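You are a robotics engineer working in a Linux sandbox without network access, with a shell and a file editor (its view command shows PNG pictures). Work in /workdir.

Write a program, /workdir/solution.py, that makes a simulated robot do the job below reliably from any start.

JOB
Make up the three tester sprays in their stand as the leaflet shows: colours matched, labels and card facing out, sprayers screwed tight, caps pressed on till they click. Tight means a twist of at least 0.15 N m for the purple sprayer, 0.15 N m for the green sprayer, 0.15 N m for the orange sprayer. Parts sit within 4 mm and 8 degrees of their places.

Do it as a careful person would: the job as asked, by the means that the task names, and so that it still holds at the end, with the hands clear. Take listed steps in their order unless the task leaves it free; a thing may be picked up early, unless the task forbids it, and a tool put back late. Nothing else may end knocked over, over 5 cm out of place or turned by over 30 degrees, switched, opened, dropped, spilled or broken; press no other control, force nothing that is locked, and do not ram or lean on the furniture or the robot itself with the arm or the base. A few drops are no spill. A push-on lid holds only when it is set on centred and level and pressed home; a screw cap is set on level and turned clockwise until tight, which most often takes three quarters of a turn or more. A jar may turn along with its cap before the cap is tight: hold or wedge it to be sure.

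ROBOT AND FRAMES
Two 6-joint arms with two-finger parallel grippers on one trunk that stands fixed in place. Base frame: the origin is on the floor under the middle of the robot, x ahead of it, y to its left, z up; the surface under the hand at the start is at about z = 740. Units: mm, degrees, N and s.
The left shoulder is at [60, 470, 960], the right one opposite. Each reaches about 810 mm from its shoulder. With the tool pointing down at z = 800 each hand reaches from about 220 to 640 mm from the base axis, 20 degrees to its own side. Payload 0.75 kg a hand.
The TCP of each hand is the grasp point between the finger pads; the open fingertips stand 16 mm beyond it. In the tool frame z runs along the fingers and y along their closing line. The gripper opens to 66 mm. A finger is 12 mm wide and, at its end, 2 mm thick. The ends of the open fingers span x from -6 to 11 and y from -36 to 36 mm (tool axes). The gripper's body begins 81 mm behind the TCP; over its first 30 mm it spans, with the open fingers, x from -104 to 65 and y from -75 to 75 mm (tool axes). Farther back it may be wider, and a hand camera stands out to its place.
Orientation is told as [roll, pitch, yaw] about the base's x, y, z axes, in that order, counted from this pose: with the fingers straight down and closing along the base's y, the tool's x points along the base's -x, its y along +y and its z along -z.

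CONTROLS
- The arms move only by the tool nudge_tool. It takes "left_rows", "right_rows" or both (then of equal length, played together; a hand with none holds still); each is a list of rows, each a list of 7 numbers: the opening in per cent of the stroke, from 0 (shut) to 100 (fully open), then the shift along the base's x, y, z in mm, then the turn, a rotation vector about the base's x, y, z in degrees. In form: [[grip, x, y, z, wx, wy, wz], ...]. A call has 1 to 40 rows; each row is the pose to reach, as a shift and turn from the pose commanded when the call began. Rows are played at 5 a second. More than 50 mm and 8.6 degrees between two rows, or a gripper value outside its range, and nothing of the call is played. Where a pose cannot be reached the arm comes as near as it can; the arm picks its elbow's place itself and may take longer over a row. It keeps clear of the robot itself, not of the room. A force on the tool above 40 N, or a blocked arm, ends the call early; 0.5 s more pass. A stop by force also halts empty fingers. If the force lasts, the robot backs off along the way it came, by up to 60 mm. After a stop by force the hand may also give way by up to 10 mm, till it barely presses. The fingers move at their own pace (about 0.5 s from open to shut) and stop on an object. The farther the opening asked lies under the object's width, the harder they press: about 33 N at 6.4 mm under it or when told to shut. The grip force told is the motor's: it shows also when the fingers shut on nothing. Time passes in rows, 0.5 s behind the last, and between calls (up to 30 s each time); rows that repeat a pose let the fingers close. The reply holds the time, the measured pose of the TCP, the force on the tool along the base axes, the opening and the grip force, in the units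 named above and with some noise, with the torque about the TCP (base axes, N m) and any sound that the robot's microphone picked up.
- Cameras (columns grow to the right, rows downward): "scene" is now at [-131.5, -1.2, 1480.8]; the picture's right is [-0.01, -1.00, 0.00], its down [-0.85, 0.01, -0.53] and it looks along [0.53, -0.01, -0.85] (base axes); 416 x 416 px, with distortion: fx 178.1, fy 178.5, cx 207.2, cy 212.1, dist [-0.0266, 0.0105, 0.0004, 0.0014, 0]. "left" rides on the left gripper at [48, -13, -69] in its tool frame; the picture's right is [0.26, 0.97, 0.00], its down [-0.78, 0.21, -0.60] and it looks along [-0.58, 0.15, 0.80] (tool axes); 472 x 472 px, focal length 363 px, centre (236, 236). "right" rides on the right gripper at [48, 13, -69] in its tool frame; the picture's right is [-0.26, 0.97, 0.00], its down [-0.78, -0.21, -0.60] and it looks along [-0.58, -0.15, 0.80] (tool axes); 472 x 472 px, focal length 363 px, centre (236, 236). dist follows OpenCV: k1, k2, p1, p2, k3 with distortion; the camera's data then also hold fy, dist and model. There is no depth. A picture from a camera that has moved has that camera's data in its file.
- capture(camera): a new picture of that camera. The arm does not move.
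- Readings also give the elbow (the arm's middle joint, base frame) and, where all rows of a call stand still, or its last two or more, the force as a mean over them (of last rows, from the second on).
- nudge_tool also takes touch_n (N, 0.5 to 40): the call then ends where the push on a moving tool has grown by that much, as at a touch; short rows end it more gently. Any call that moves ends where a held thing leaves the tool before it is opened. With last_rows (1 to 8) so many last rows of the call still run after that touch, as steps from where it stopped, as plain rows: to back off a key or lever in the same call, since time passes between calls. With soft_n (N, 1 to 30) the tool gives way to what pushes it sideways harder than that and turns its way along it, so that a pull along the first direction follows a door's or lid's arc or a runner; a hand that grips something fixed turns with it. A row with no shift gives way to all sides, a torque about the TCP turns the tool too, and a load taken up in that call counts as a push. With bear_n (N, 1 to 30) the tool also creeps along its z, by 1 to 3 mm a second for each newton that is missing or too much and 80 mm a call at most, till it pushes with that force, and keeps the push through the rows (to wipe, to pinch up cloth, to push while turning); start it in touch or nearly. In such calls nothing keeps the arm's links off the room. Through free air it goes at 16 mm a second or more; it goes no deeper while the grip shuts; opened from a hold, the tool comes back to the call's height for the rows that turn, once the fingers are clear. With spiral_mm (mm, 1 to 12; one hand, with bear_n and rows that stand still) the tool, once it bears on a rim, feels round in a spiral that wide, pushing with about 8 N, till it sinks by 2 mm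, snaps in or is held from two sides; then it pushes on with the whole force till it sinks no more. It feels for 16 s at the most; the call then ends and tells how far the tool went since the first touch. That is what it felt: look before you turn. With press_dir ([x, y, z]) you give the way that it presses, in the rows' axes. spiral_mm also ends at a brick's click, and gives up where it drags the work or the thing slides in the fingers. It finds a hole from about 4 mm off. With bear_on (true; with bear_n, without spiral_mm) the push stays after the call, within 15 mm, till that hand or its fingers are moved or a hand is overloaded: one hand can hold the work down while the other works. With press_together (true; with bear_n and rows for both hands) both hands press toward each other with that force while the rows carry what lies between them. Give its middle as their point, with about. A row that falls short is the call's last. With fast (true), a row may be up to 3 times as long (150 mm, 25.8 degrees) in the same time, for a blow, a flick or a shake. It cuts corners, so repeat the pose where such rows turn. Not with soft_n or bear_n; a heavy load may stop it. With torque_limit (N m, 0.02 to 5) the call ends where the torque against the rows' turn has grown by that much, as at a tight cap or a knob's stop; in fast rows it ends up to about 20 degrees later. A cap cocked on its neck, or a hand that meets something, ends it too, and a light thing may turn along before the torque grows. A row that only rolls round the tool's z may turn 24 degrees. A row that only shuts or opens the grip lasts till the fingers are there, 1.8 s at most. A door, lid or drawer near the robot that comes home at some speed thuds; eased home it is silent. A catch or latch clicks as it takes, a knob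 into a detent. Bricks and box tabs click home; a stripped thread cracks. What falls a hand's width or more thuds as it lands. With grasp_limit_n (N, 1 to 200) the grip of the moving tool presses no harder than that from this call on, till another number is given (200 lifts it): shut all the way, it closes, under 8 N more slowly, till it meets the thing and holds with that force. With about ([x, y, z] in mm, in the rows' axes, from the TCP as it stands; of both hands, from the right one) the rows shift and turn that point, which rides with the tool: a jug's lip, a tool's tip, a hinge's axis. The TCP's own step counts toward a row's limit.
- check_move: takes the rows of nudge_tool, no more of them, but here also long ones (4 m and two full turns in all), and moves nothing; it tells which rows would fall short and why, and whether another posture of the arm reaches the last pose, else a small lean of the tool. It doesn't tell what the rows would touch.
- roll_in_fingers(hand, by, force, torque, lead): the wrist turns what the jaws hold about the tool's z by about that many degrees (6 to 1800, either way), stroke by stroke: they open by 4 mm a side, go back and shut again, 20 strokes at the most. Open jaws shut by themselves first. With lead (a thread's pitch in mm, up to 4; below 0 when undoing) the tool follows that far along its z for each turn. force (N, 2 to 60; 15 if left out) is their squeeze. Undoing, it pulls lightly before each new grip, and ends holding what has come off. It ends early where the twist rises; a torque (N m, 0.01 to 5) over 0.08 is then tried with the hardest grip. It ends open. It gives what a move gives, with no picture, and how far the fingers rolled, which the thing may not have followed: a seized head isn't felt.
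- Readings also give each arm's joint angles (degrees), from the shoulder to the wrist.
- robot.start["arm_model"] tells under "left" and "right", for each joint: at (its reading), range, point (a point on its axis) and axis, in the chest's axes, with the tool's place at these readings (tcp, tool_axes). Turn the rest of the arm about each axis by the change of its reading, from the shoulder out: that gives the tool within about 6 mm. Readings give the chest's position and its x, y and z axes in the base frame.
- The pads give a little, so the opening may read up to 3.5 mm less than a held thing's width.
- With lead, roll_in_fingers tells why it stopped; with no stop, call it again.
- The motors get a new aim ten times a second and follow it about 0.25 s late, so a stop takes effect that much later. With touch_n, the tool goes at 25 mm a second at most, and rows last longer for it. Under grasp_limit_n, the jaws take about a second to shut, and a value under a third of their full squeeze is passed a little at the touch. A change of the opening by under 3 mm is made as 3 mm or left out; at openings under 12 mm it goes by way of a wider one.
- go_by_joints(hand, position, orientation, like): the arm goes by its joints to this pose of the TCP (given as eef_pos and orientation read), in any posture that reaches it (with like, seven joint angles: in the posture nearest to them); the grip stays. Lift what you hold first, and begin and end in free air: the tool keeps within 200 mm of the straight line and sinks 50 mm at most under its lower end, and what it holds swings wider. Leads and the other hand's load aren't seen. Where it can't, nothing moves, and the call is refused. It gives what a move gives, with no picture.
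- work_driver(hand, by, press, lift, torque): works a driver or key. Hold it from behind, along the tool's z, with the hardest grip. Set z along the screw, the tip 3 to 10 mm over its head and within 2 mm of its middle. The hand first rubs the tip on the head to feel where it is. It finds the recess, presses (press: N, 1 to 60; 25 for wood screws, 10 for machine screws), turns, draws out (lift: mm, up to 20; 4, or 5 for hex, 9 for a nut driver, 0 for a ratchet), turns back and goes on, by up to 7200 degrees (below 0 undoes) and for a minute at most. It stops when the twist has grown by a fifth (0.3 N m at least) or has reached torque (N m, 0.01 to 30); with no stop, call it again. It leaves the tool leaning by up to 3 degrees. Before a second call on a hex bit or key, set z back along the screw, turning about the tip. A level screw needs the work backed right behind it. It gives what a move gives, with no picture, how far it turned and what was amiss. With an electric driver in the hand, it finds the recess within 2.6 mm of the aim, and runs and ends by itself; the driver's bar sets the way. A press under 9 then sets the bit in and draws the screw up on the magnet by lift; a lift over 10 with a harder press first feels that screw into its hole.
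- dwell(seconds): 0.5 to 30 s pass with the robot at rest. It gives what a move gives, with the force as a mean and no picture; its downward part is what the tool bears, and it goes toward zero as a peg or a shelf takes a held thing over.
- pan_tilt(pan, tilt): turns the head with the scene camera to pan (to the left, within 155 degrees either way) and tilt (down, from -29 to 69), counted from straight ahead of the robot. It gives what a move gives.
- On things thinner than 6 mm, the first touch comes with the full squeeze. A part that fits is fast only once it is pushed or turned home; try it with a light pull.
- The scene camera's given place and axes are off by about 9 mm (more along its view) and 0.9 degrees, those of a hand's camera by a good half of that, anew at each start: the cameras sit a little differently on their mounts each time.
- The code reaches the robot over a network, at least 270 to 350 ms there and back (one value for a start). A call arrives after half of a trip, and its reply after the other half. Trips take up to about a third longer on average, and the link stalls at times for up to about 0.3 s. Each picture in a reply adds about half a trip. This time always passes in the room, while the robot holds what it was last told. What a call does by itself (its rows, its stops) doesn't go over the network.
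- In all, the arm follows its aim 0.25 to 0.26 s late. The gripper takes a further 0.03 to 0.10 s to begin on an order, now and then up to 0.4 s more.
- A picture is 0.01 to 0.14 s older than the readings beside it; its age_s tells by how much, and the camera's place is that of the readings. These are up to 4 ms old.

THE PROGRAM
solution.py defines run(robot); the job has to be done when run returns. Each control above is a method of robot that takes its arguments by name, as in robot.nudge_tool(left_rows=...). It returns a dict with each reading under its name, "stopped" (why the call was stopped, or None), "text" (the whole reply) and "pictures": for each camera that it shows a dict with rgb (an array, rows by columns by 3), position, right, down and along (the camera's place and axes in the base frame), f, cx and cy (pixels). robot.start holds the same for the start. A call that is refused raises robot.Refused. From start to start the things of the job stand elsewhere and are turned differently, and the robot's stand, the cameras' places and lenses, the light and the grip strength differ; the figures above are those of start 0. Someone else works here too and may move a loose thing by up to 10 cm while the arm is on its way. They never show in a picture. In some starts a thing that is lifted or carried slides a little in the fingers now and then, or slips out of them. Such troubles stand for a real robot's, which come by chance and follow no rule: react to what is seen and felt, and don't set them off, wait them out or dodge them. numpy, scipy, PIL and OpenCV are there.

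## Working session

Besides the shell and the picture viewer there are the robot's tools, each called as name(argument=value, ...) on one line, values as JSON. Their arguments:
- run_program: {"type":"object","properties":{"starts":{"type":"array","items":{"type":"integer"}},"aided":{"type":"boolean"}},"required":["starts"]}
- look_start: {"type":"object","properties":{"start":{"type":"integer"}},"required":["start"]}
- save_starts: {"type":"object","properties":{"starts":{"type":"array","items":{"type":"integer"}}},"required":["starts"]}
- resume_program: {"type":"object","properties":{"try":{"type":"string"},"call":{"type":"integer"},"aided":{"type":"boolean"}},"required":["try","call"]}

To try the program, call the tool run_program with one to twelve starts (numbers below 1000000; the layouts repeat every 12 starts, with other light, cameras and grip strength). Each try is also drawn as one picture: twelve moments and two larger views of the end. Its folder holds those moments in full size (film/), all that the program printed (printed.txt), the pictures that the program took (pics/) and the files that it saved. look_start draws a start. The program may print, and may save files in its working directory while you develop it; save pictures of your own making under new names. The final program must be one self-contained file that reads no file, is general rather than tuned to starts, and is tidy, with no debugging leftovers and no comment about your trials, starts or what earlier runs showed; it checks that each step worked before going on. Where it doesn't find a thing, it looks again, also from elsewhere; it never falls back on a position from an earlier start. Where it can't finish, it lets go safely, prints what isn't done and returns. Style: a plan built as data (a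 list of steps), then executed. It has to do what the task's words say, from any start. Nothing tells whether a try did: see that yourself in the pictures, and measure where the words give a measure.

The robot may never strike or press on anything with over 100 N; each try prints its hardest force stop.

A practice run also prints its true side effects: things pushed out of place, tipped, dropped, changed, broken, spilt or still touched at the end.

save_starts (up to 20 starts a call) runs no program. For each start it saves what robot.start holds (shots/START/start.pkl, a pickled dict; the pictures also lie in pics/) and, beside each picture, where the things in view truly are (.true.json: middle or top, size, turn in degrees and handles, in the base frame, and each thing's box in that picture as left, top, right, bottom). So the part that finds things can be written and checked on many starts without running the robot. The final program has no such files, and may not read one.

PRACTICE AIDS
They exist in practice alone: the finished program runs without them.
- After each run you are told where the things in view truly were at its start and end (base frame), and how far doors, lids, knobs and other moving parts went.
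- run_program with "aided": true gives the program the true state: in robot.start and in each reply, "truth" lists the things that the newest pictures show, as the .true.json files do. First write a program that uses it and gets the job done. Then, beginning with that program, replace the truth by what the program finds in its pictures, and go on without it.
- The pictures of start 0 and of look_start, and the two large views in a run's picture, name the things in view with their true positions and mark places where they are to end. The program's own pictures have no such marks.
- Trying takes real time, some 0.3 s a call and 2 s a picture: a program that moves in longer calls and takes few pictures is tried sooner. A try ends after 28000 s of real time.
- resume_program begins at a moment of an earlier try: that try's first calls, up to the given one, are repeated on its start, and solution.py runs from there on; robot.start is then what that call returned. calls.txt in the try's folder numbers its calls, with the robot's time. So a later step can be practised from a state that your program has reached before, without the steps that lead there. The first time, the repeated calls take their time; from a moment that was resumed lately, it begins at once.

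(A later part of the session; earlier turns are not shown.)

```bash
cd /workdir && cat src/d_find.py
```

```text
# ---------------------------------------------------------- finding things

BENCH_LOW, BENCH_HIGH = np.array([170.0, -680]), np.array([860.0, 380])
ON_TABLE = (4, 4, 0.7, 0.3, 0.3, 6)
ANYHOW = (3, 3, 3, 8, 8, 8)
WIDE = (12, 8, 5, 3, 2, 2)    # pixels that successive rounds of a fit search


def sweep(views, z, cell):
    """The edges that the views agree on in the level plane at z, as complex numbers of twice their angle."""
    size = ((BENCH_HIGH - BENCH_LOW) / cell).astype(int)
    plane = np.array([[cell, 0, BENCH_LOW[0]], [0, cell, BENCH_LOW[1]], [0, 0, z]])
    total, count = np.zeros(size[::-1], np.complex64), np.zeros(size[::-1], np.float32)
    for view in views:
        camera = view.T[:3, :3].T @ (plane - np.outer(view.eye, UP))
        warp = np.array([[view.f, 0, view.centre[0]], [0, view.f, view.centre[1]], [0, 0, 1]]) @ camera
        flat, weight = (cv2.warpPerspective(image, warp, tuple(size), flags=cv2.INTER_LINEAR | cv2.WARP_INVERSE_MAP)
                        for image in (view.channels[GREY] / np.float32(1000), view.clear.astype(np.float32)))
        depth = np.add.outer(camera[2, 1] * np.arange(size[1]), camera[2, 0] * np.arange(size[0])) + camera[2, 2]
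        weight = cv2.erode(weight, None) * np.clip((520 - depth) / 200, 0, 1).astype(np.float32) * (depth > 0)
        slope = cv2.Sobel(flat, -1, 1, 0) + 1j * cv2.Sobel(flat, -1, 0, 1)
        total += weight * slope ** 2 / (abs(slope) ** 2 + 0.2 ** 2)
        count += weight
    return total / (count + 1)


def outline_places(views, shape, levels, yaws, cell=1.5, most=1):
    """Where on the table the shape's edges at these levels show best: a list of (score, pose)."""
    fields, best, turns = [sweep(views, TABLE + level, cell) for level in levels], 0, 0
    for yaw in yaws:
        score = 0
        for level, field in zip(levels, fields):
            edges = shape.edges[(abs(shape.edges[:, 2] - level) < 0.1) & (shape.edges[:, 5] == 0)]
            half = int(norm(edges[:, :2]).max() / cell) + 2
            kernel = np.zeros((2 * half + 1,) * 2, np.complex64)
            column, row = (edges[:, :3] @ rz(yaw).T / cell + half).round().astype(int).T[:2]
            np.add.at(kernel, (row, column), -np.exp(2j * np.radians(heading(edges[:, 3:6]) + yaw)) / len(edges))
            score += sum(cv2.filter2D(part(field).copy(), -1, part(kernel).copy()) for part in (np.real, np.imag))
        best, turns = np.maximum(best, score / len(levels)), np.where(score / len(levels) > best, yaw, turns)
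    peaks = np.argwhere((best == ndimage.maximum_filter(best, int(40 / cell))) & (best > 0))
    places = [(best[r, c], pose([*BENCH_LOW + cell * np.array([c, r]), TABLE], rz(turns[r, c]))) for r, c in peaks]
    return sorted(places, key=lambda place: -place[0])[:most]


def hue_shares(views, points, facing, bodies):
    """For each view that faces the points, the share of them that shows in each hue."""
    shares = np.zeros((len(views), RED + 1))
    for view, share in zip(views, shares):
        if angle(view.eye - points.mean(0), facing) < 80:
            hues = view.pick(view.hues, view.project(points))[view.shows(points, bodies)]
            share += np.bincount(hues, minlength=RED + 1) / len(points)
    return shares


def face_points(x, ys, zs):
    return np.array(list(itertools.product([x], np.linspace(*ys, 6), np.linspace(*zs, 4))))


def read_pockets(views, stand, bodies):
    """The colour of each pocket's label."""
    shares = [hue_shares(views, carry(stand.T, face_points(-29, (y - 20, y + 20), (11, 23))), -stand.T[:3, 0], bodies).sum(0)
              for y in POCKET_YS]
    return max(itertools.permutations(range(3)), key=lambda order: sum(s[c] for s, c in zip(shares, order)))


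def read_label(views, bottle, bodies):
    """Gives the bottle its colour and turn if a face shows a label with white round it, and tells whether one does."""
    evidence = np.zeros((4, 3))
    turned = bottle.T @ pose(R=rz(np.arange(4) * 90.0))
    places = carry(turned, face_points(-21, (-15, 15), (29, 61)))
    margins = carry(turned, np.r_[face_points(-21, (-12, 12), (6, 18)), face_points(-14, (-10, 10), (73, 80))])
    for view in views:
        shown = view.shows(places.reshape(-1, 3), [b for b in bodies if b is not bottle]).reshape(4, -1)
        shown = shown * np.clip(4 * np.sum(unit(view.eye - places.mean(1)) * -turned[:, :3, 0], 1) - 0.5, 0, 1)[:, None]
        tints, round_it = (view.pick(view.tints, view.project(points)) for points in (places, margins))
        for colour in range(3):
            plain = ((round_it == colour) & view.frames(view.project(margins))).mean(1) < 0.2
            evidence[:, colour] += plain * (shown * ((tints == colour) - 0.3)).mean(1)
    face, colour = np.unravel_index(evidence.argmax(), evidence.shape)
    if evidence.max() > 0.15:
        bottle.T, bottle.colour, bottle.shape = turned[face], int(colour), SHAPES["bottle", colour]
    return evidence.max() > 0.15


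def unexplained(view, colour, bodies):
    """Masks of a colour's pixels, and of the pixels that no known thing of that colour accounts for."""
    fresh = view.clear.copy()
    for body in bodies:
        if colour in body.shape.edges[:, 6]:
            edges = body.shape.edges[body.shape.edges[:, 6] == colour]
            points = carry(body.T, edges[:, :3])
            if ((points - view.eye) @ view.T[:3, 2]).min() > 10 and view.shows(points, [body], body.shape).any():
                hull = cv2.convexHull(view.project(points).round().astype(np.int32))
                cv2.fillConvexPoly(fresh, hull, 0)
                cv2.polylines(fresh, [hull], True, 0, 5)
    return (view.hues == colour) & (fresh > 0), fresh > 0


def colour_spots(views, masks, bodies):
    """Places where blobs of several views meet, the best attested first."""
    blobs = []
    for k, (view, (mask, _)) in enumerate(zip(views, masks)):
        closed = cv2.morphologyEx(mask.astype(np.uint8), cv2.MORPH_CLOSE, np.ones((5, 5)))
        _, _, stats, centres = cv2.connectedComponentsWithStats(closed)
        blobs += [(k, area / view.f ** 2, *view.eye, *view.rays(centre))
                  for area, centre in zip(stats[1:, 4], centres[1:]) if area > 40]
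    blobs = np.reshape(blobs, (-1, 8))
    a, b = (blobs[k] for k in np.nonzero(blobs[:, :1] < blobs[:, 0]))
    base, cosine = b[:, 2:5] - a[:, 2:5], np.sum(a[:, 5:] * b[:, 5:], 1)
    on_a, on_b = np.sum(base * a[:, 5:], 1), np.sum(base * b[:, 5:], 1)
    far_a, far_b = np.array([on_a - cosine * on_b, cosine * on_a - on_b]) / np.maximum(1 - cosine ** 2, 1e-6)
    p, q = a[:, 2:5] + far_a[:, None] * a[:, 5:], b[:, 2:5] + far_b[:, None] * b[:, 5:]
    areas, points = np.array([a[:, 1] * far_a ** 2, b[:, 1] * far_b ** 2]), (p + q) / 2
    points = points[(norm(p - q) < 10) & (cosine < 0.992) & (np.minimum(far_a, far_b) > 50) & (areas.min(0) > 120)
                    & (areas.max(0) < 2600) & (abs(points[:, 2] - TABLE - 75) < 75)
                    & (points[:, :2] > BENCH_LOW).all(1) & (points[:, :2] < BENCH_HIGH).all(1)]
    spots = []
    while len(points):
        near = norm(points[:, None] - points) < 7
        spot = points[near[near.sum(1).argmax()]].mean(0)
        points = points[norm(points - spot) > 14]
        ball = spot + 5 * np.r_[np.eye(3), -np.eye(3)]
        shown = np.array([v.pick(m[0], v.project(ball)).mean() for v, m in zip(views, masks)
                          if v.pick(m[1], v.project(ball)).all() and v.shows(spot[None], bodies).all()])
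        if (shown > 0.3).sum() >= 2 and shown.mean() > 0.4:
            spots.append(spot)
    return spots


class Silhouettes:
    """Rays of the nearest views round a spot, and which of them show the colour."""

    def __init__(self, views, masks, bodies, spot):
        origins, rays, coloured = [], [], []
        grid = np.stack(np.meshgrid(*[np.linspace(-33, 33, 25)] * 2), -1).reshape(-1, 2)
        for view, (mask, fresh) in sorted(zip(views, masks), key=lambda pair: norm(pair[0].eye - spot)):
            points = spot + grid @ along(view.eye - spot)[:, :2].T
            pixels = view.project(points)
            keep = view.pick(fresh, pixels) & (norm(grid) < 34)
            if len(rays) < 6 and view.pick(mask, pixels)[norm(grid) < 10].mean() > 0.25:
                keep[keep] = view.shows(points[keep], bodies)
                origins.append(points[keep] - spot)
                rays.append(unit(points[keep] - view.eye))
                coloured.append(view.pick(mask, pixels[keep]))
        self.spot = spot
        self.origins, self.rays = (np.concatenate(x + [np.zeros((0, 3))]).astype(np.float32) for x in (origins, rays))
        self.coloured = np.concatenate(coloured + [np.zeros(0, bool)])

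    def overlap(self, shape, places, axes):
        """Intersection over union with the coloured part of a round shape, for each of its poses."""
        places, axes = (places - self.spot).astype(np.float32), axes.astype(np.float32)
        height = axes @ self.origins.T - np.sum(places * axes, 1)[:, None]
        climb = axes @ self.rays.T + np.float32(1e-7)
        A = np.maximum(1 - climb ** 2, np.float32(1e-6))
        mid = (places @ self.rays.T - np.sum(self.origins * self.rays, 1) + height * climb) / A
        passing = (np.sum(self.origins ** 2, 1) - 2 * places @ self.origins.T + np.sum(places ** 2, 1)[:, None]
                   - height ** 2) / A - mid ** 2
        first = {True: np.float32(np.inf), False: np.float32(np.inf)}
        for _, _, radius, low, high, channel in shape.limbs:
            half = np.sqrt(np.maximum(radius ** 2 / A - passing, 0))
            ends = (low - height) / climb, (high - height) / climb
            enter, leave = np.maximum(mid - half, np.minimum(*ends)), np.minimum(mid + half, np.maximum(*ends))
            first[channel == GREY] = np.minimum(first[channel == GREY], np.where(enter < leave, enter, np.inf))
        painted = first[False] < first[True]
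        return (painted & self.coloured).sum(1) / np.maximum((painted | self.coloured).sum(1), 1)

    def best_pose(self, shape):
        """The overlap and the pose that a random search ends with."""
        rng = np.random.default_rng(0)
        axes = unit(np.r_[[UP] * 3, rng.normal(size=(90, 3)), rz(np.arange(0, 360, 20.0))[..., 0]])
        centres = self.spot + np.outer(np.r_[6, 12, np.zeros(len(axes) - 2)], UP)
        for shift, turn in ((2.5, 0.25), (1.6, 0.16), (1.0, 0.1), (0.6, 0.05), (0, 0)):
            scores = self.overlap(shape, centres - shape.waist * axes, axes)
            best = np.argsort(-scores)[:5]
            spread = np.r_[0, np.ones(13)][:, None, None]
            centres = (centres[best] + spread * shift * rng.normal(size=(14, 5, 3))).reshape(-1, 3)
            axes = unit(axes[best] + spread * turn * rng.normal(size=(14, 5, 3))).reshape(-1, 3)
        return scores.max(), pose(centres[0] - shape.waist * axes[0], along(axes[0]))


def end_for_end(part):
    """The round part turned over, with its coloured part in the same place."""
    return part.at(part.T @ pose(2 * part.shape.waist * UP, rx(180)))


def looks_reversed(views, cap, bodies):
    """Whether the views show the cap's dark hollow at the end that is taken for its top, or none at the other."""
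    votes, around = 0.0, rz(np.arange(0, 360, 20.0))[..., 0]
    for view, (height, side) in itertools.product(views, ((0, -1), (25, 1))):
        inner, rim = (carry(cap.T, around * radius + height * UP) for radius in (5, 11.5))
        facing = side * unit(view.eye - inner.mean(0)) @ cap.axis
        if facing > 0.2 and view.shows(inner, [b for b in bodies if b is not cap]).all():
            light = view.rgb.max(2)
            within, without = (view.pick(light, view.project(points)) for points in (inner, rim))
            dimmed = 1 - np.median(within) / (1 + np.percentile(without, 70))
            votes += side * facing * np.clip(dimmed - 0.52, -0.2, 0.2) / norm(view.eye - cap.p)
    return votes > 0 if votes else cap.axis[2] < -0.5


def guess_round_parts(views, colour, kinds, bodies):
    """What the views may show of these kinds and this colour besides the known bodies: (merit, part), best first."""
    masks = [unexplained(v, colour, bodies) for v in views]
    guesses = []
    for spot in colour_spots(views, masks, bodies)[:25]:
        silhouettes = Silhouettes(views, masks, bodies, spot)
        for kind in kinds:
            overlap, T = silhouettes.best_pose(SHAPES[kind, colour])
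            part = Body(kind, colour, T)
            if overlap > 0.62:
                ways = [part] if kind == "cap" else [part, end_for_end(part)]
                guesses += [(overlap + fit(way, views, bodies, ANYHOW), way) for way in ways]
    best = []
    for merit, part in sorted(guesses, key=lambda guess: -guess[0]):
        if all(part.kind != b.kind and b.shape.distance(carry(inv(b.T), [part.core]))[0] > 3 for _, b in best):
            best.append((merit, end_for_end(part) if part.kind == "cap" and looks_reversed(views, part, bodies) else part))
    return best


def find_fixture(views, kind, level, yaws, bodies):
    """The best fitting thing of this kind that stands on the table, and how well it fits."""
    found = [Body(kind, None, T) for _, T in outline_places(views, SHAPES[kind, None], [level], yaws, most=5)]
    scores = [fit(body, views, bodies, ON_TABLE) for body in found]
    return found[np.argmax(scores)], max(scores)


def find_card(views, bodies):
    """The card in its foot: how well the two fit, the foot and the card."""
    found = []
    for outline, T in outline_places(views, SHAPES["foot", None], (2.8, 24), np.arange(0, 180, 4.0), most=4):
        foot = Body("foot", None, T)
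        merit = outline + fit(foot, views, bodies, ON_TABLE, WIDE[1:])
        for card in (Body("card", None, foot.T @ pose(FOOT_FLOOR * UP, rz(turn))) for turn in (0, 180)):
            score = fit(card, views, bodies + [foot], (1, 2, 1, 0.5, 3, 1))
            red = hue_shares(views, carry(card.T, face_points(-1, (-45, 45), (30, 52))), -card.T[:3, 0], bodies)[:, RED]
            found.append((merit + score + min(red.max(), 0.3), foot, card))
    return max(found, key=lambda entry: entry[0])


def standing_bottles(views):
    """Poses at which the views may show an upright bottle."""
    places = outline_places(views, SHAPES["bottle", None], [NECK_TOP], [0], cell=1.0, most=8)
    return [T @ pose(R=rz(turn)) for score, T in places for turn in (0, 30, 60) if score > 0.36]


def lying_outline(middles, eye, yaw):
    """For bottles that lie at these places: points of the outline seen from eye, and its normals there."""
    ahead, aside, rays = rz(yaw)[:, 0], rz(yaw)[:, 1], unit(middles - eye)
    lines = [(ahead, side, (-26, -17, -8, 0, 8, 17, 26), [0, 12.3, 12.3], 8.7) for side in (-1, 1)]
    lines += [(ahead, side, (47, 54), [0, 0, 0], 11.3) for side in (-1, 1)]
    lines += [(across, 0, (-10, 0, 10), [26.3, 12.3, 12.3], 8.7) for across in (aside, UP)]
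    for way, side, stops, halves, radius in lines:
        normals = unit(np.cross(way, rays))
        normals *= side or -np.sign(normals @ ahead)[:, None]
        touch = middles + radius * normals + (np.sign((normals @ rz(yaw)).round(6)) * halves) @ rz(yaw).T
        yield touch + np.multiply.outer(stops, way)[:, None], normals


def lying_bottles(views, bodies, cell=4.0):
    """Poses at which the views may show a bottle on its side."""
    grid = np.stack(np.meshgrid(*map(np.arange, BENCH_LOW, BENCH_HIGH, (cell, cell)), [TABLE + 21]), -1)[:, :, 0]
    yaws, count = np.arange(0, 360, 9.0), np.zeros(grid.shape[:2])
    scores = np.zeros((len(yaws), *count.shape), np.float32)
    for view in views:
        grey, bare = view.channels[GREY] / np.float32(1000), cv2.erode(view.bare(bodies, 1), np.ones((7, 7)))
        slope = cv2.Sobel(grey, -1, 1, 0) + 1j * cv2.Sobel(grey, -1, 0, 1)
        field = ndimage.gaussian_filter(bare * slope ** 2 / (abs(slope) ** 2 + 0.12 ** 2), 2)
        seen = (view.pick(bare, view.project(grid)) > 0) & (norm(grid - view.eye) < 430)
        count += seen
        for yaw, score in zip(yaws, scores):
            for points, normals in lying_outline(grid[seen], view.eye, yaw):
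                turn = unit(normals @ view.T[:3, :2]) @ [1, -1j]
                score[seen] += (view.pick(field, view.project(points)).sum(0) * turn ** 2).real
    best = scores.max(0) / (count + 1) * (count > 1)
    peaks = np.argwhere((best == ndimage.maximum_filter(best, 5)) & (best > 0))
    return [pose(grid[r, c], rz(yaws[scores[:, r, c].argmax()] + turn) @ ry(90)) @ pose(-35 * UP)
            for r, c in sorted(peaks, key=lambda peak: -best[tuple(peak)])[:8] for turn in (0, 180)]


def find_bottles(views, bodies, places):
    """The bottles that the views show at some of these poses: (score, bottle), best first, with the labels not yet read."""
    bottles = [Body("bottle", None, T) for T in places]
    bottles = [bottle for bottle in bottles if all(b.shape.distance(carry(inv(b.T), [bottle.core]))[0] > 12 for b in bodies)]
    scores = [fit(bottle, views, bodies, (3, 3, 0.7, 0.3, 0.3, 15), WIDE[1:]) for bottle in bottles]
    found = []
    for score, bottle in sorted(zip(scores, bottles), key=lambda pair: -pair[0]):
        if all(norm(b.core - bottle.core) > 36 for _, b in found):
            found.append((score, bottle))
    return found


class Clutter:
    """The distance to what is no part of the job: the leaflet, the wall, and any ground that is not seen to be bare."""
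    LOW, CELL, SIZE = np.array([100.0, -760, TABLE]), 10.0, (90, 152, 45)
    SIDE_WALL = -650.0

    def __init__(self, views, cloud, bodies):
        cells = self.LOW + self.CELL * np.moveaxis(np.indices(self.SIZE), 0, -1)
        depth, aside = self.leaflet(cloud, cells)
        filled = (np.maximum(depth, aside) < 0) & (cells[..., 2] < TABLE + 290)
        bold, unseen = self.ground(views, cells[:, :, 2:7], bodies)
        apart = np.min([b.shape.distance(carry(inv(b.T), cells[:, :, 2].reshape(-1, 3))) for b in bodies], 0)
        apart = np.minimum(apart.reshape(self.SIZE[:2]), np.maximum(depth, aside)[:, :, 2])
        bold = ndimage.binary_opening(bold.all(2) & (apart > 30), np.ones((2, 2)))
        unseen = ndimage.binary_opening(unseen[:, :, :3].all(2), np.ones((5, 5)))
        heights = np.maximum.reduce([150 * ndimage.binary_dilation(bold), 110 * (cells[:, :, 0, 0] < 170),
                                     unseen * np.where(cells[:, :, 0, 0] > 620, 330, 150 * (cells[:, :, 0, 0] > 300))])
        filled |= cells[..., 2] < TABLE + heights[..., None]
        self.field = ndimage.distance_transform_edt(~filled, self.CELL) - self.CELL / 2

    @staticmethod
    def ground(views, cells, bodies):
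        """Which cells look dark or vivid from nearly everywhere, and which are in no picture."""
        votes, seen, framed = np.zeros((3,) + cells.shape[:-1])
        for view in views:
            pixels, bare = view.project(cells), view.bare(bodies, 4)
            framed += view.pick(view.clear, pixels)
            seen += view.pick(bare, pixels)
            votes += view.pick(bare * cv2.morphologyEx(bare * view.bold, cv2.MORPH_CLOSE, np.ones((33, 33))), pixels)
        return (votes >= 2) & (votes > 0.65 * seen), framed == 0

    @staticmethod
    def leaflet(cloud, cells):
        """How far the cells lie before the leaning A3 board that bears most features, and beside it."""
        cloud = cloud[cloud[:, 2] > TABLE + 15]
        picks = cloud[np.random.default_rng(0).integers(len(cloud), size=(600, 3))]
        normals = unit(np.cross(picks[:, 1] - picks[:, 0], picks[:, 2] - picks[:, 0]))
        on = (abs(np.einsum("kni,ki->kn", cloud - picks[:, :1], normals)) < 3) & (abs(abs(normals[:, 2:]) - 0.4) < 0.25)
        points = cloud[on[on.sum(1).argmax()]]
        middle = points.mean(0)
        normal = np.linalg.svd(points - middle)[2][2]
        normal *= np.sign(normal[2])
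        rightward = unit(np.cross(UP, normal))
        spread, across = np.sort((points - middle) @ rightward), (cells - middle) @ rightward
        margin = np.percentile(max(np.split(spread, np.flatnonzero(np.diff(spread) > 45) + 1), key=len), 1)
        return (cells - middle) @ normal, abs(across - margin - 198) - 222

    def distance(self, points):
        apart = ndimage.map_coordinates(self.field, ((points - self.LOW) / self.CELL).T, order=1, mode="nearest")
        return np.minimum(apart, points[:, 1] - self.SIDE_WALL)
```

```bash
cd /workdir && cat dev/stress.py mk.sh dev/full.py; ls runs/028_start141 runs/028_start141/film; df -h . | tail -1
```

```text
import os
DROPS=dict(bottle=0.7)
_take=Job.take
def take(job,part,leg):
    r=REC;r.pending=None
    n=r.dropped.get((part.kind,part.colour),0)
    if r.rng.random()<DROPS.get(part.kind,0) and n<1 and sum(r.dropped.values())<MOST:
        r.pending=[r.rng.choice([0,1,1,1]),leg.hand]
    _take(job,part,leg)
Job.take=take
class Dropper(Rec):
    def nudge_tool(s,**k):
        plain=Rec.__getattr__(s,'nudge_tool');hold=s.job.hold if s.job else None
        if s.pending and hold and s.pending[1]+'_rows' in k and k[s.pending[1]+'_rows'][0][0]==0 and len(k[s.pending[1]+'_rows'])>2:
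            if s.pending[0]>0: s.pending[0]-=1
            else:
                key=s.pending[1]+'_rows';rows=[list(x) for x in k[key]];i=int(s.rng.integers(1,len(rows)));s.pending=None
                rows=(rows+[rows[-1]]*2)[:i+2];rows=[[min(100,(hold.width+10)/.66) if n>=i else 0]+x[1:] for n,x in enumerate(rows)]
                plain(**{key:rows});o=plain(**{key:[[0,0,0,0,0,0,0]]*5})
                s.dropped[hold.part.kind,hold.part.colour]=1
                print(f'   [{s.n}] DROPPED {hold.part} row {i}/{len(k[key])} at',o[key[:-4]+'eef_pos'])
                o['stopped']='the held thing left the tool';return o
        return plain(**k)
def run(robot):
  import io,sys
  r=Dropper(robot);plan=PLAN;out=sys.stdout;sys.stdout=open('out.txt','w',1)
  r.rng=np.random.default_rng(int(abs(sum(robot.start['left_eef_pos'])+7*sum(robot.start['right_ft_force']))*100));r.dropped={};r.pending=None
  try:
    j=r.job=Job(r)
    if BLOB:
        restore(j,BLOB);plan=PLAN[FIRST:]
    undone=j.work(plan[:LAST])
  except Capped: undone=['CAPPED']
  except Exception: undone=['CRASH'];traceback.print_exc(file=sys.stdout)
  finally: r.save();sys.stdout.close();sys.stdout=out
  t=open('out.txt').read();print('UNDONE',undone[:3],'setbacks',t.count('Setback'),'drops',t.count('DROPPED'))
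MOST=3
#!/bin/bash
# mk.sh EXPERIMENT [RUN CALL]: builds solution.py; with RUN CALL embeds that snapshot as BLOB; env FIRST/LAST slice PLAN
cd /workdir; cat src/*.py dev/rec.py > solution.py
echo "FIRST=${FIRST:-0};LAST=${LAST:-99};CAP=${CAP:-1600}" >> solution.py
if [ -n "$2" ]; then python3 - "$2" "$3" >> solution.py <<'P'
import pickle,sys,zlib,base64
D=pickle.load(open(f'runs/{sys.argv[1]}/log.pkl','rb'));tag,S=[(k,s) for k,s in D['snaps'].items() if s['call']==int(sys.argv[2])][0];print(tag,file=sys.stderr)
print('BLOB=%r'%base64.b64encode(zlib.compress(pickle.dumps((S,D['field']<0)))).decode())
P
else echo 'BLOB=None' >> solution.py; fi
cat dev/$1.py >> solution.py; python3 -c "import ast;ast.parse(open('solution.py').read())"
def run(robot):
  import io,sys
  r=Rec(robot);plan=PLAN;out=sys.stdout;sys.stdout=open('out.txt','w',1)
  try:
    j=r.job=Job(r)
    if BLOB:
        restore(j,BLOB);plan=PLAN[FIRST:]
    undone=j.work(plan[:LAST])
  except Capped: undone=['CAPPED']
  except Exception: undone=['CRASH'];traceback.print_exc(file=sys.stdout)
  finally: r.save();sys.stdout.close();sys.stdout=out
  print('UNDONE',undone,'setbacks',open('out.txt').read().count('Setback'))
runs/028_start141:
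calls.txt
film
film.png
log.pkl
out.txt
pics
printed.txt
solution.py

runs/028_start141/film:
00_0s.png
01_54s.png
02_100s.png
03_191s.png
04_320s.png
05_506s.png
06_707s.png
07_976s.png
08_1229s.png
09_1516s.png
10_1771s.png
11_2111s.png
/dev/vda        252G  9.9G   72G  13% /
```

```bash
cd /workdir && cat src/h_job.py
```

```text
# ---------------------------------------------------------------- handling

# A part's final height, how far above that it first rests, how far it may drop there, and the squeeze for it in N.
Fitting = collections.namedtuple("Fitting", "height rest drop squeeze gates")
Gate = collections.namedtuple("Gate", "kind mouth play")    # what the part enters, how far above its final height
FITTINGS = {
    "bottle": Fitting(POCKET_FLOOR, 0, 4, 28, [Gate("stand", POCKET_TOP - POCKET_FLOOR, 1.6)]),
    "cartridge": Fitting(POCKET_FLOOR + NECK_TOP - FLANGE, 0, 8, 15, [Gate("bottle", FLANGE, 1.2)]),
    "sprayer": Fitting(POCKET_FLOOR + 80, 4.8, 4, 20, [Gate("cartridge", 77, 2.0), Gate("bottle", NECK_TOP - 80, 1.2)]),
    "cap": Fitting(POCKET_FLOOR + 80 + COLLAR_TOP, 1.7, 4, 12, [Gate("sprayer", 20, 1.4)]),
    "card": Fitting(SLOT_FLOOR, 0, 4, FULL, [Gate("stand", SLOT_TOP - SLOT_FLOOR, 1.4)])}
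TIGHT = 0.2    # N m beyond the wrist's own friction
SLIDES = [pose()] + [pose(shift) for shift in ([0, 0, 6], [0, 0, 12], [0, 0, -6], [6, 0, 0], [-6, 0, 0])] + [
    pose(PAD - 6 * UP, ry(turn)) @ pose(6 * UP - PAD) for turn in (-24, -12, 12, 24)]


def held_doubt(part, tool, shift, turn):
    """How sure a part's pose in the fingers is, as an information matrix."""
    at_pads = np.eye(6)
    at_pads[:3, 3:] = np.radians(np.cross(np.eye(3), carry(tool, PAD - 5 * UP) - part.p)).T
    spread = np.array([shift, 0.7, shift, 0.7 * turn, turn, 0.7 * turn])
    rows = block_diag(tool[:3, :3].T, tool[:3, :3].T) @ at_pads / spread[:, None]
    return rows.T @ rows


def squared(grasp):
    """The grasp once the pads have turned the part parallel to themselves."""
    pad, closing = carry(grasp, PAD - 4 * UP), grasp[:3, 1]
    return pose(pad, rot(unit(np.cross(closing, UP)) * (angle(closing, UP) - 90))) @ pose(-pad) @ grasp


def sits_at(part, place):
    miss = offset(part.T, place)
    turn = angle(part.axis, UP) if part.kind in ROUND else norm(miss[3:])
    return norm(miss[:2]) < 5 and -4 < miss[2] < FITTINGS[part.kind].rest + 3.5 and turn < 8


class Hold:
    """An arm with a part in its fingers; grasp is the tool's pose in the part's frame."""

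    def __init__(self, arm, part, grasp):
        self.arm, self.part, self.grasp = arm, part, grasp
        self.width, self.origin = arm.gap, (part.T, arm.T)

    @property
    def T(self):
        return self.arm.T @ inv(self.grasp)

    @property
    def tip(self):
        """The part's lower end, in the tool frame."""
        return carry(inv(self.grasp), self.part.shape.bounds[0] * UP)

    def tool_pose(self, place, wanted):
        """The tool's pose with the part at the place; a round part is turned to bring it near the wanted one."""
        if self.part.kind not in ROUND:
            return place @ self.grasp
        turn = place[:3, :3].T @ wanted[:3, :3] @ self.grasp[:3, :3].T
        return place @ pose(R=rz(np.degrees(np.arctan2(turn[1, 0] - turn[0, 1], turn[0, 0] + turn[1, 1])))) @ self.grasp


class Handling(Bench):
    """Takes parts and puts them down."""
    hold = None

    def home(self, part):
        """Where the part is to end."""
        if part is self.stand:
            return part.T
        x, y = (SLOT_X, 0) if part.kind == "card" else (0, POCKET_YS[self.pockets.index(part.colour)])
        return self.stand.T @ pose([x, y, FITTINGS[part.kind].height])

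    def holder(self, part, gate=0):
        kind = FITTINGS[part.kind].gates[gate].kind
        return self.stand if kind == "stand" else self.get(kind, part.colour)

    def goal(self, part, gate=-1):
        """Its home, moved onto the axis of the part that it goes into or over."""
        goal = self.home(part)
        if part.kind in ROUND:
            goal[:2, 3] = self.holder(part, gate).core[:2]
        return goal

    def at_home(self, part):
        if part is self.stand or part in self.seated:
            return True
        if part is None or (part.kind == "bottle" and part.colour is None):
            return False
        return self.at_home(self.holder(part)) and sits_at(part, self.goal(part))

    def look(self, arm):
        """A new picture. Loose parts that it should show, and does not, come into doubt."""
        view, held = super().look(arm), self.hold and self.hold.part
        if held:
            held.T = self.hold.T
        for part in self.besides(held):
            if part.kind in ROUND and norm(part.p - view.eye) < 420 and not self.at_home(part):
                points = carry(part.T, np.outer(part.shape.waist + np.linspace(-5, 5, 6), UP))
                tints = view.pick(view.tints, view.project(points))
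                if part.colour not in tints and view.shows(points, self.besides(part)).all():
                    if part not in self.doubted: note("suspect", part)
                    self.doubted.add(part)
        return view

    def widest(self, part, T, width):
        """The widest opening with which the fingers can come to this pose."""
        stops = T @ pose(np.outer([0, -BACK_OFF / 2, -BACK_OFF], UP))
        gaps = np.minimum(width + np.array([30, 22, 15, 9]), OPEN)
        rooms = np.array([self.planner.room(stops, hand_balls(gap), [part], 6).min() for gap in gaps])
        return gaps[np.argmax(rooms > rooms.max() - 0.5)]

    def above(self, arm, T, height, elbow=0.0):
        """The pose raised by that much, or as far as the arm reaches with its elbow bent so far."""
        raised = shifted(T, np.outer(np.linspace(height, 0, 9), UP))
        q = arm.angles(raised[:-1])
        return raised[np.argmax(np.r_[(leeway(q) > 1) & (q[:, 2] > elbow), True])]

    def approach(self, part, arm, grasp, width):
        """Brings the open fingers before the part, and measures it from there."""
        near = part.T @ grasp @ pose(-BACK_OFF * UP)
        views = self.looks(part, 1, -part.T[:3, 0]) if part.kind == "card" else []
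        self.travel(arm, arm.angles(self.above(arm, near, 45, BENT)))
        self.doubted.add(part)
        if arm.gap < OPEN - 3 and self.planner.room(arm.T, hand_balls(OPEN)) > 5:
            arm.jaws(OPEN)
        views.append(self.look(arm))
        arm.opening = self.widest(part, part.T @ grasp, width)
        arm.line(near)
        views.append(self.look(arm))
        believed, upright = part.T, abs(part.axis[2]) > 0.995
        score = self.refit(part, views, (2, 2, 1.2, 2 - 1.6 * upright, 2 - 1.6 * upright, 3), 0.3)
        latest = Edges(part, views[-1], self.bodies)
        gone = len(latest.local) > 20 and latest.agreement().mean() < 0.1
        note("approach", part, score=score, latest=latest.agreement().mean(), n=len(latest.local), moved=offset(part.T, believed))
        if gone or score < 0.33 or norm(offset(part.T, believed)[3:]) > 30:
            part.T = believed
            raise Trouble(f"the {part} is not as it was")

    def grip(self, part, arm, T, width, force):
        """Shuts the fingers on the part with the tool at this pose."""
        if arm.settle(T, 1.0, PAD, 3) > 2.5 and arm.settle(T, 2.5, PAD, 3) > 4:
            raise Trouble(f"the fingers do not get to the {part}")
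        arm.jaws(0, force)
        if arm.squeeze < 0.6 * min(force, 25):
            arm.jaws(0, force)
        if not max(width - 4.5, -1) < arm.gap < width + 3:
            raise Trouble(f"the fingers missed the {part}")

    def let_go(self, part, arm):
        """Opens the fingers and draws them back."""
        arm.jaws(min(self.widest(part, arm.T, arm.gap), arm.gap + 16))
        self.hold = None
        arm.line(arm.T @ pose(-BACK_OFF * UP), pace=0.5)
        clear = self.above(arm, arm.T, 30, BENT)
        arm.opening = max(arm.opening, OPEN * (self.planner.room(np.array([arm.T, clear]), hand_balls(OPEN)).min() > 5))
        arm.line(clear)

    def take(self, part, leg):
        """Grips the part and lifts it."""
        arm = self.arms[leg.hand]
        self.approach(part, arm, leg.first, leg.width)
        arm.settle(part.T @ leg.first @ pose(-14 * UP), 1.5, PAD, 2)
        self.grip(part, arm, part.T @ leg.first, leg.width, FITTINGS[part.kind].squeeze)
        aside = carry(inv(arm.T) @ part.T @ leg.first, PAD) * [0, 1, 0]
        self.hold = Hold(arm, part, squared(inv(part.T) @ arm.T @ pose(aside)))
        arm.line(self.above(arm, arm.T, max(LIFT[part.kind], 45)), pace=0.4)
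        self.measure([arm])

    def measure(self, arms, holder=None):
        """Measures how the part sits in the fingers. Returns how the holder is shifted in the same pictures."""
        hold, part, views = self.hold, self.hold.part, [self.look(arm) for arm in arms]
        tool = views[0].tool

        def refit(guesses, bias):
            """Fits the part from each guess; the first one is preferred by bias."""
            tries = []
            for part.T in guesses:
                doubt = held_doubt(part, tool, len(arms), 1.5 * len(arms))
                tries.append((fit(part, views, self.bodies, doubt, WIDE, 1.2) + bias * (not tries), part.T))
            best, part.T = max(tries, key=lambda pair: pair[0])
            return best

        score = refit(tool @ np.array(SLIDES) @ inv(hold.grasp), 0.14 / len(arms))
        if part.kind == "bottle":
            refit(part.T @ pose(R=rz(np.array([0.0, -8, 8, -16, 16, -24, 24]))), 0.04 / len(arms) ** 2)
        if hold.arm.gap < 1.2 and (hold.width > 1.8 or score < 0.25 or hold.arm.emptied):
            note("lost", part, score=score, gap=hold.arm.gap)
            part.T, self.hold = shifted(hold.T, (TABLE + 25 - carry(hold.T, hold.part.shape.blocks[0, :3])[2]) * UP), None
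            raise Trouble(f"the {part} is no longer in the fingers")
        if score < 0.25 or hold.arm.gap < hold.width - 2.5:
            note("blind", part, score=score, gap=hold.arm.gap)
            part.T = part.T if score > 0.35 else hold.T
            if holder is not None:
                raise Trouble(f"the {part} has shifted in the fingers")
        shift = np.zeros(3)
        if holder is not None:
            believed = holder.T
            fit_together([(part, held_doubt(part, tool, 2, 3)), (holder, (2.2, 2.2, 1.8, 0.3, 0.3, 1))],
                         views, self.bodies, WIDE[1:], 1.2)
            shift, holder.T = carry(holder.T @ inv(believed), part.p) - part.p, believed
        note("measure", part, k=int(norm(offset(inv(tool) @ part.T, inv(hold.grasp))) > 6), score=score, moved=offset(inv(tool) @ part.T, inv(hold.grasp)), shift=shift, gap=hold.arm.gap)
        hold.grasp = inv(part.T) @ tool
        return shift

    def can_put(self, place, wanted):
        """Whether the part, as it has come to sit in the fingers, can be brought to the place."""
        hold, T = self.hold, self.hold.tool_pose(place, wanted)
        stops = shifted(T, np.outer([0, FITTINGS[hold.part.kind].drop / 2, 25], UP))
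        room = self.planner.room(stops[1], hand_balls(hold.width), [hold.part])
        return room > -1.5 and leeway(hold.arm.angles(stops)).min() > 0

    def call_helper(self, place, wanted):
        """Brings the other hand's camera to where it sees the held part go to the place."""
        arm, part, helper = self.hold.arm, self.hold.part, self.other(self.hold.arm)
        T = self.hold.tool_pose(place, wanted)
        postures = [arm.q, arm.angles(T), arm.angles(shifted(T @ pose(-BACK_OFF * UP), 20 * UP))]
        planner = self.planner.beside([body for q in postures for body in arm.bodies(q)])
        points = part.shape.edges[::4, :3]
        points = np.r_[carry(shifted(place, FITTINGS[part.kind].gates[0].mouth * UP), points), carry(place, points)]
        eye = (arm.T @ MOUNT[arm.hand])[:3, 3]
        _, q = planner.viewpoint(part, points, {helper.hand: helper}, [eye], None if part.kind in ROUND else -place[:3, 0])
        helper.opening = OPEN
        self.go(helper, q)
        return helper

    def lower(self, T, start, end):
        """Lowers the tool from start to end above the pose T. Returns the height at which it stays."""
        arm = self.hold.arm
        heights = np.r_[start - 7, np.linspace(start - 13, end, max(int((start - end - 3) / 18) + 1, 1) + 1)]
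        for height in sorted({max(height, end) for height in heights}, reverse=True):
            arm.line(shifted(T, height * UP), pace=0.3)
            reached = (carry(arm.T, self.hold.tip) - carry(T, self.hold.tip))[2]
            note("down", height=height, off=carry(arm.T, self.hold.tip) - carry(shifted(T, height * UP), self.hold.tip), force=REC.log[-1][2].get(arm.hand+'_ft_force'))
            if reached > height + 5:
                break
        return reached

    def centre(self, place, wanted, height, arms, holder, play):
        """Holds the part that high over the place, as the holder shows it. Returns the tool's pose at the place."""
        hold = self.hold
        for _ in arms:
            T = hold.tool_pose(shifted(place, self.measure(arms, holder)), wanted)
            if norm(carry(hold.arm.T, hold.tip) - carry(shifted(T, height * UP), hold.tip)) < play * 0.4:
                break
            hold.arm.settle(shifted(T, height * UP), play * 0.45, hold.tip)
        return T

    def put(self, place, wanted, final=False):
        """Sets the held part down, at its home or on a rest, and lets go."""
        hold, arm, part = self.hold, self.hold.arm, self.hold.part
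        _, rest, drop, _, gates = FITTINGS[part.kind]
        if final:
            holders, places = zip(*((self.holder(part, k), self.goal(part, k)) for k in range(len(gates))))
        elif part.kind == "card":
            holders, places = [self.get("foot")], [place]
        else:
            rest, drop, gates, holders, places = 0, 4, [Gate("table", 2, 3)], [None], [place]
        height = gates[0].mouth + 22
        self.travel(arm, arm.angles(self.above(arm, hold.tool_pose(place, wanted), height)), part, hold.grasp)
        part.T = hold.T
        arms, k = [arm], 0
        with contextlib.suppress(*[Trouble] * (not final)):
            arms.append(self.call_helper(place, wanted))
        for attempt in range(10):
            aside = rz(137.0 * attempt)[:, 0] * gates[k].play * 0.6 * (attempt > 1 + k)
            height = min(height, gates[k].mouth + 3)
            T = self.centre(shifted(places[k], aside), wanted, height, arms, holders[k], gates[k].play)
            height = self.lower(T, height, gates[k + 1].mouth + 3 if gates[k + 1:] else rest - 2.5)
            if height < rest + drop + 0.5:
                miss = -self.measure(arms, holders[k]) + part.p - places[k][:3, 3]
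                note("seated", part, miss=miss)
                if miss[2] < rest + drop and norm(miss[:2]) < 5 or not holders[k]:
                    break
                height = gates[k].mouth
            if gates[k + 1:] and height < gates[k + 1].mouth + 6:
                k += 1
            else:
                k -= k > 0 and height > gates[k].mouth + 6
                height = min(height + 5, gates[k].mouth + 3)
                arm.line(shifted(T, height * UP), pace=0.3)
        else:
            raise Trouble(f"the {part} does not go into its place")
        self.let_go(part, arm)
        part.T = hold.tool_pose(shifted(places[k], [*miss[:2], rest]), wanted) @ inv(hold.grasp)
        spread = (2, 2, 2, 0.5, 0.5, 4) if holders[k] else (1, 1, 0.4, 0.3, 0.3, 3)
        score = self.refit(part, [self.look(a) for a in arms], spread, 1.0)
        note("put", part, score=score, off=part.p - place[:3, 3], lean=angle(part.axis, place[:3, 2]))
        if score > 0.45:
            self.doubted.discard(part)

    def set_aside(self):
        """Puts the held part on a rest, or else back where it was."""
        hold, arm, part = self.hold, self.hold.arm, self.hold.part
        self.measure([arm])
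        arm.line(self.above(arm, arm.T, LIFT[part.kind] * (part.p[2] < TABLE + 170)), pace=0.4)
        place, wanted = self.planner.best_rest(part, arm.hand, hold.grasp, hold.width) or hold.origin
        self.put(place, wanted)

    def set_down(self):
        """Lowers the held part onto whatever is below it."""
        balls = part_balls(self.hold.part)
        height = (carry(self.hold.T, balls[:, :3])[:, 2] - balls[:, 3]).min() - TABLE
        self.lower(shifted(self.hold.arm.T, -height * UP), height, -2)
        self.hold.part.T = self.hold.T

    def gauge(self, sprayer):
        """Measures a sprayer on its bottle, and tells whether it is upright and screwed down."""
        views, seat = self.looks(sprayer, 2), self.goal(sprayer)
        upright = [shifted(seat, rise * UP) for rise in (0, FITTINGS["sprayer"].rest)]
        leaning = [seat @ pose(-80 * UP, rz(turn) @ ry(10) @ rz(-turn)) @ pose(82 * UP) for turn in range(0, 360, 45)]
        tries = [(sprayer.at(T), 0.5) for T in upright] + [(sprayer.at(T), 3) for T in leaning]
        scores = [fit(body, views, self.besides(sprayer), (2, 2, 3, lean, lean, 1), WIDE, 0.3) - 0.03 * lean
                  for body, lean in tries]
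        sprayer.T = tries[np.argmax(scores)][0].T
        note("screwed", sprayer, rise=sprayer.p[2] - seat[2, 3], lean=angle(sprayer.axis, UP), scores=np.round(scores, 2).tolist())
        return max(scores) > 0.3 and sprayer.p[2] - seat[2, 3] < 2.6 and angle(sprayer.axis, UP) < 4

    def straighten(self, sprayer):
        """Sets a bottle that leans in its pocket upright, by the sprayer's collar."""
        hand, grasps = self.planner.stroke(sprayer)
        arm, upright = self.arms[hand], pose([*self.home(sprayer)[:2, 3], sprayer.p[2] - 2])
        self.approach(sprayer, arm, grasps[0], 31)
        self.grip(sprayer, arm, sprayer.T @ grasps[0], 31, 20)
        arm.settle(upright @ grasps[0], 1.5, PAD, 2)
        sprayer.T = upright
        self.let_go(sprayer, arm)

    def tighten(self, sprayer):
        """Screws the sprayer down in strokes, till the twist is high in two grips in a row."""
        sprayer.T = pose(sprayer.p)
        hand, grasps = self.planner.stroke(sprayer)
        arm, twists, firm = self.arms[hand], [], False
        self.approach(sprayer, arm, grasps[0], 31)
        poses = pose(sprayer.p) @ grasps
        path = arm.angles(shifted(poses, -np.outer(1 + np.arange(len(poses)) / 24, UP)))
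        for _ in range(4 + 200 // (len(path) - 1)):
            self.grip(sprayer, arm, poses[0], 31, 27)
            k, width, was_firm, firm = 0, arm.gap, firm, False
            while k < len(path) - 1 and not firm and arm.gap > width - 1.2:
                steps = path[k + 1:k + (3 if was_firm and k < 8 else 5)]
                stopped = arm.follow(steps, torque_limit=TIGHT + 0.08)
                k += len(steps)
                twists.append(arm.torque[2])
                firm = stopped or twists[-1] > TIGHT + np.clip(np.median(twists), 0.03, 0.08)
                if firm: note("firm", sprayer, k=k, n=len(twists), stopped=stopped, twist=twists[-1], true=tr(sprayer))
            if firm and was_firm and k <= 8:
                note("tight", sprayer, hand=hand, lean=angle(poses[0, :3, 2], -UP), n=len(twists), base=np.median(twists), last=np.round(twists[-4:], 2).tolist())
                self.let_go(sprayer, arm)
                return
            arm.jaws(44)
            arm.follow(arm.angles(poses[k::-1]))
        note("loose", sprayer, twists=np.round(twists, 2).tolist())
        raise Trouble(f"the {sprayer} does not get tight")

    def snaps(self):
        return sum("snap" in sound or "click" in sound for arm in self.arms.values() for sound in arm.sounds)

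    def press(self, cap):
        """Presses on the cap with shut fingers, harder and harder till it clicks."""
        cap.T = pose(cap.p)
        hand, grasp = self.planner.poke(cap)
        arm, snaps = self.arms[hand], self.snaps()
        self.approach(cap, arm, grasp, 36)
        T = pose(cap.p) @ grasp
        arm.jaws(0)
        arm.settle(shifted(T, 4 * UP), 0.8, PAD)
        for force in (4, 10, 14, 18, 22):
            arm.follow([arm.angles(shifted(T, -2 * UP))], pace=0.4, push=np.array([0, 0, -force, 0, 0, 0.0]))
            note("press", cap, force=force, off=offset(arm.T, T)[:3], felt=REC.log[-1][2].get(arm.hand+'_ft_force'), true=tr(cap))
            if self.snaps() > snaps:
                break
        arm.line(shifted(T, 30 * UP), pace=0.4)
        arm.jaws(OPEN)
```

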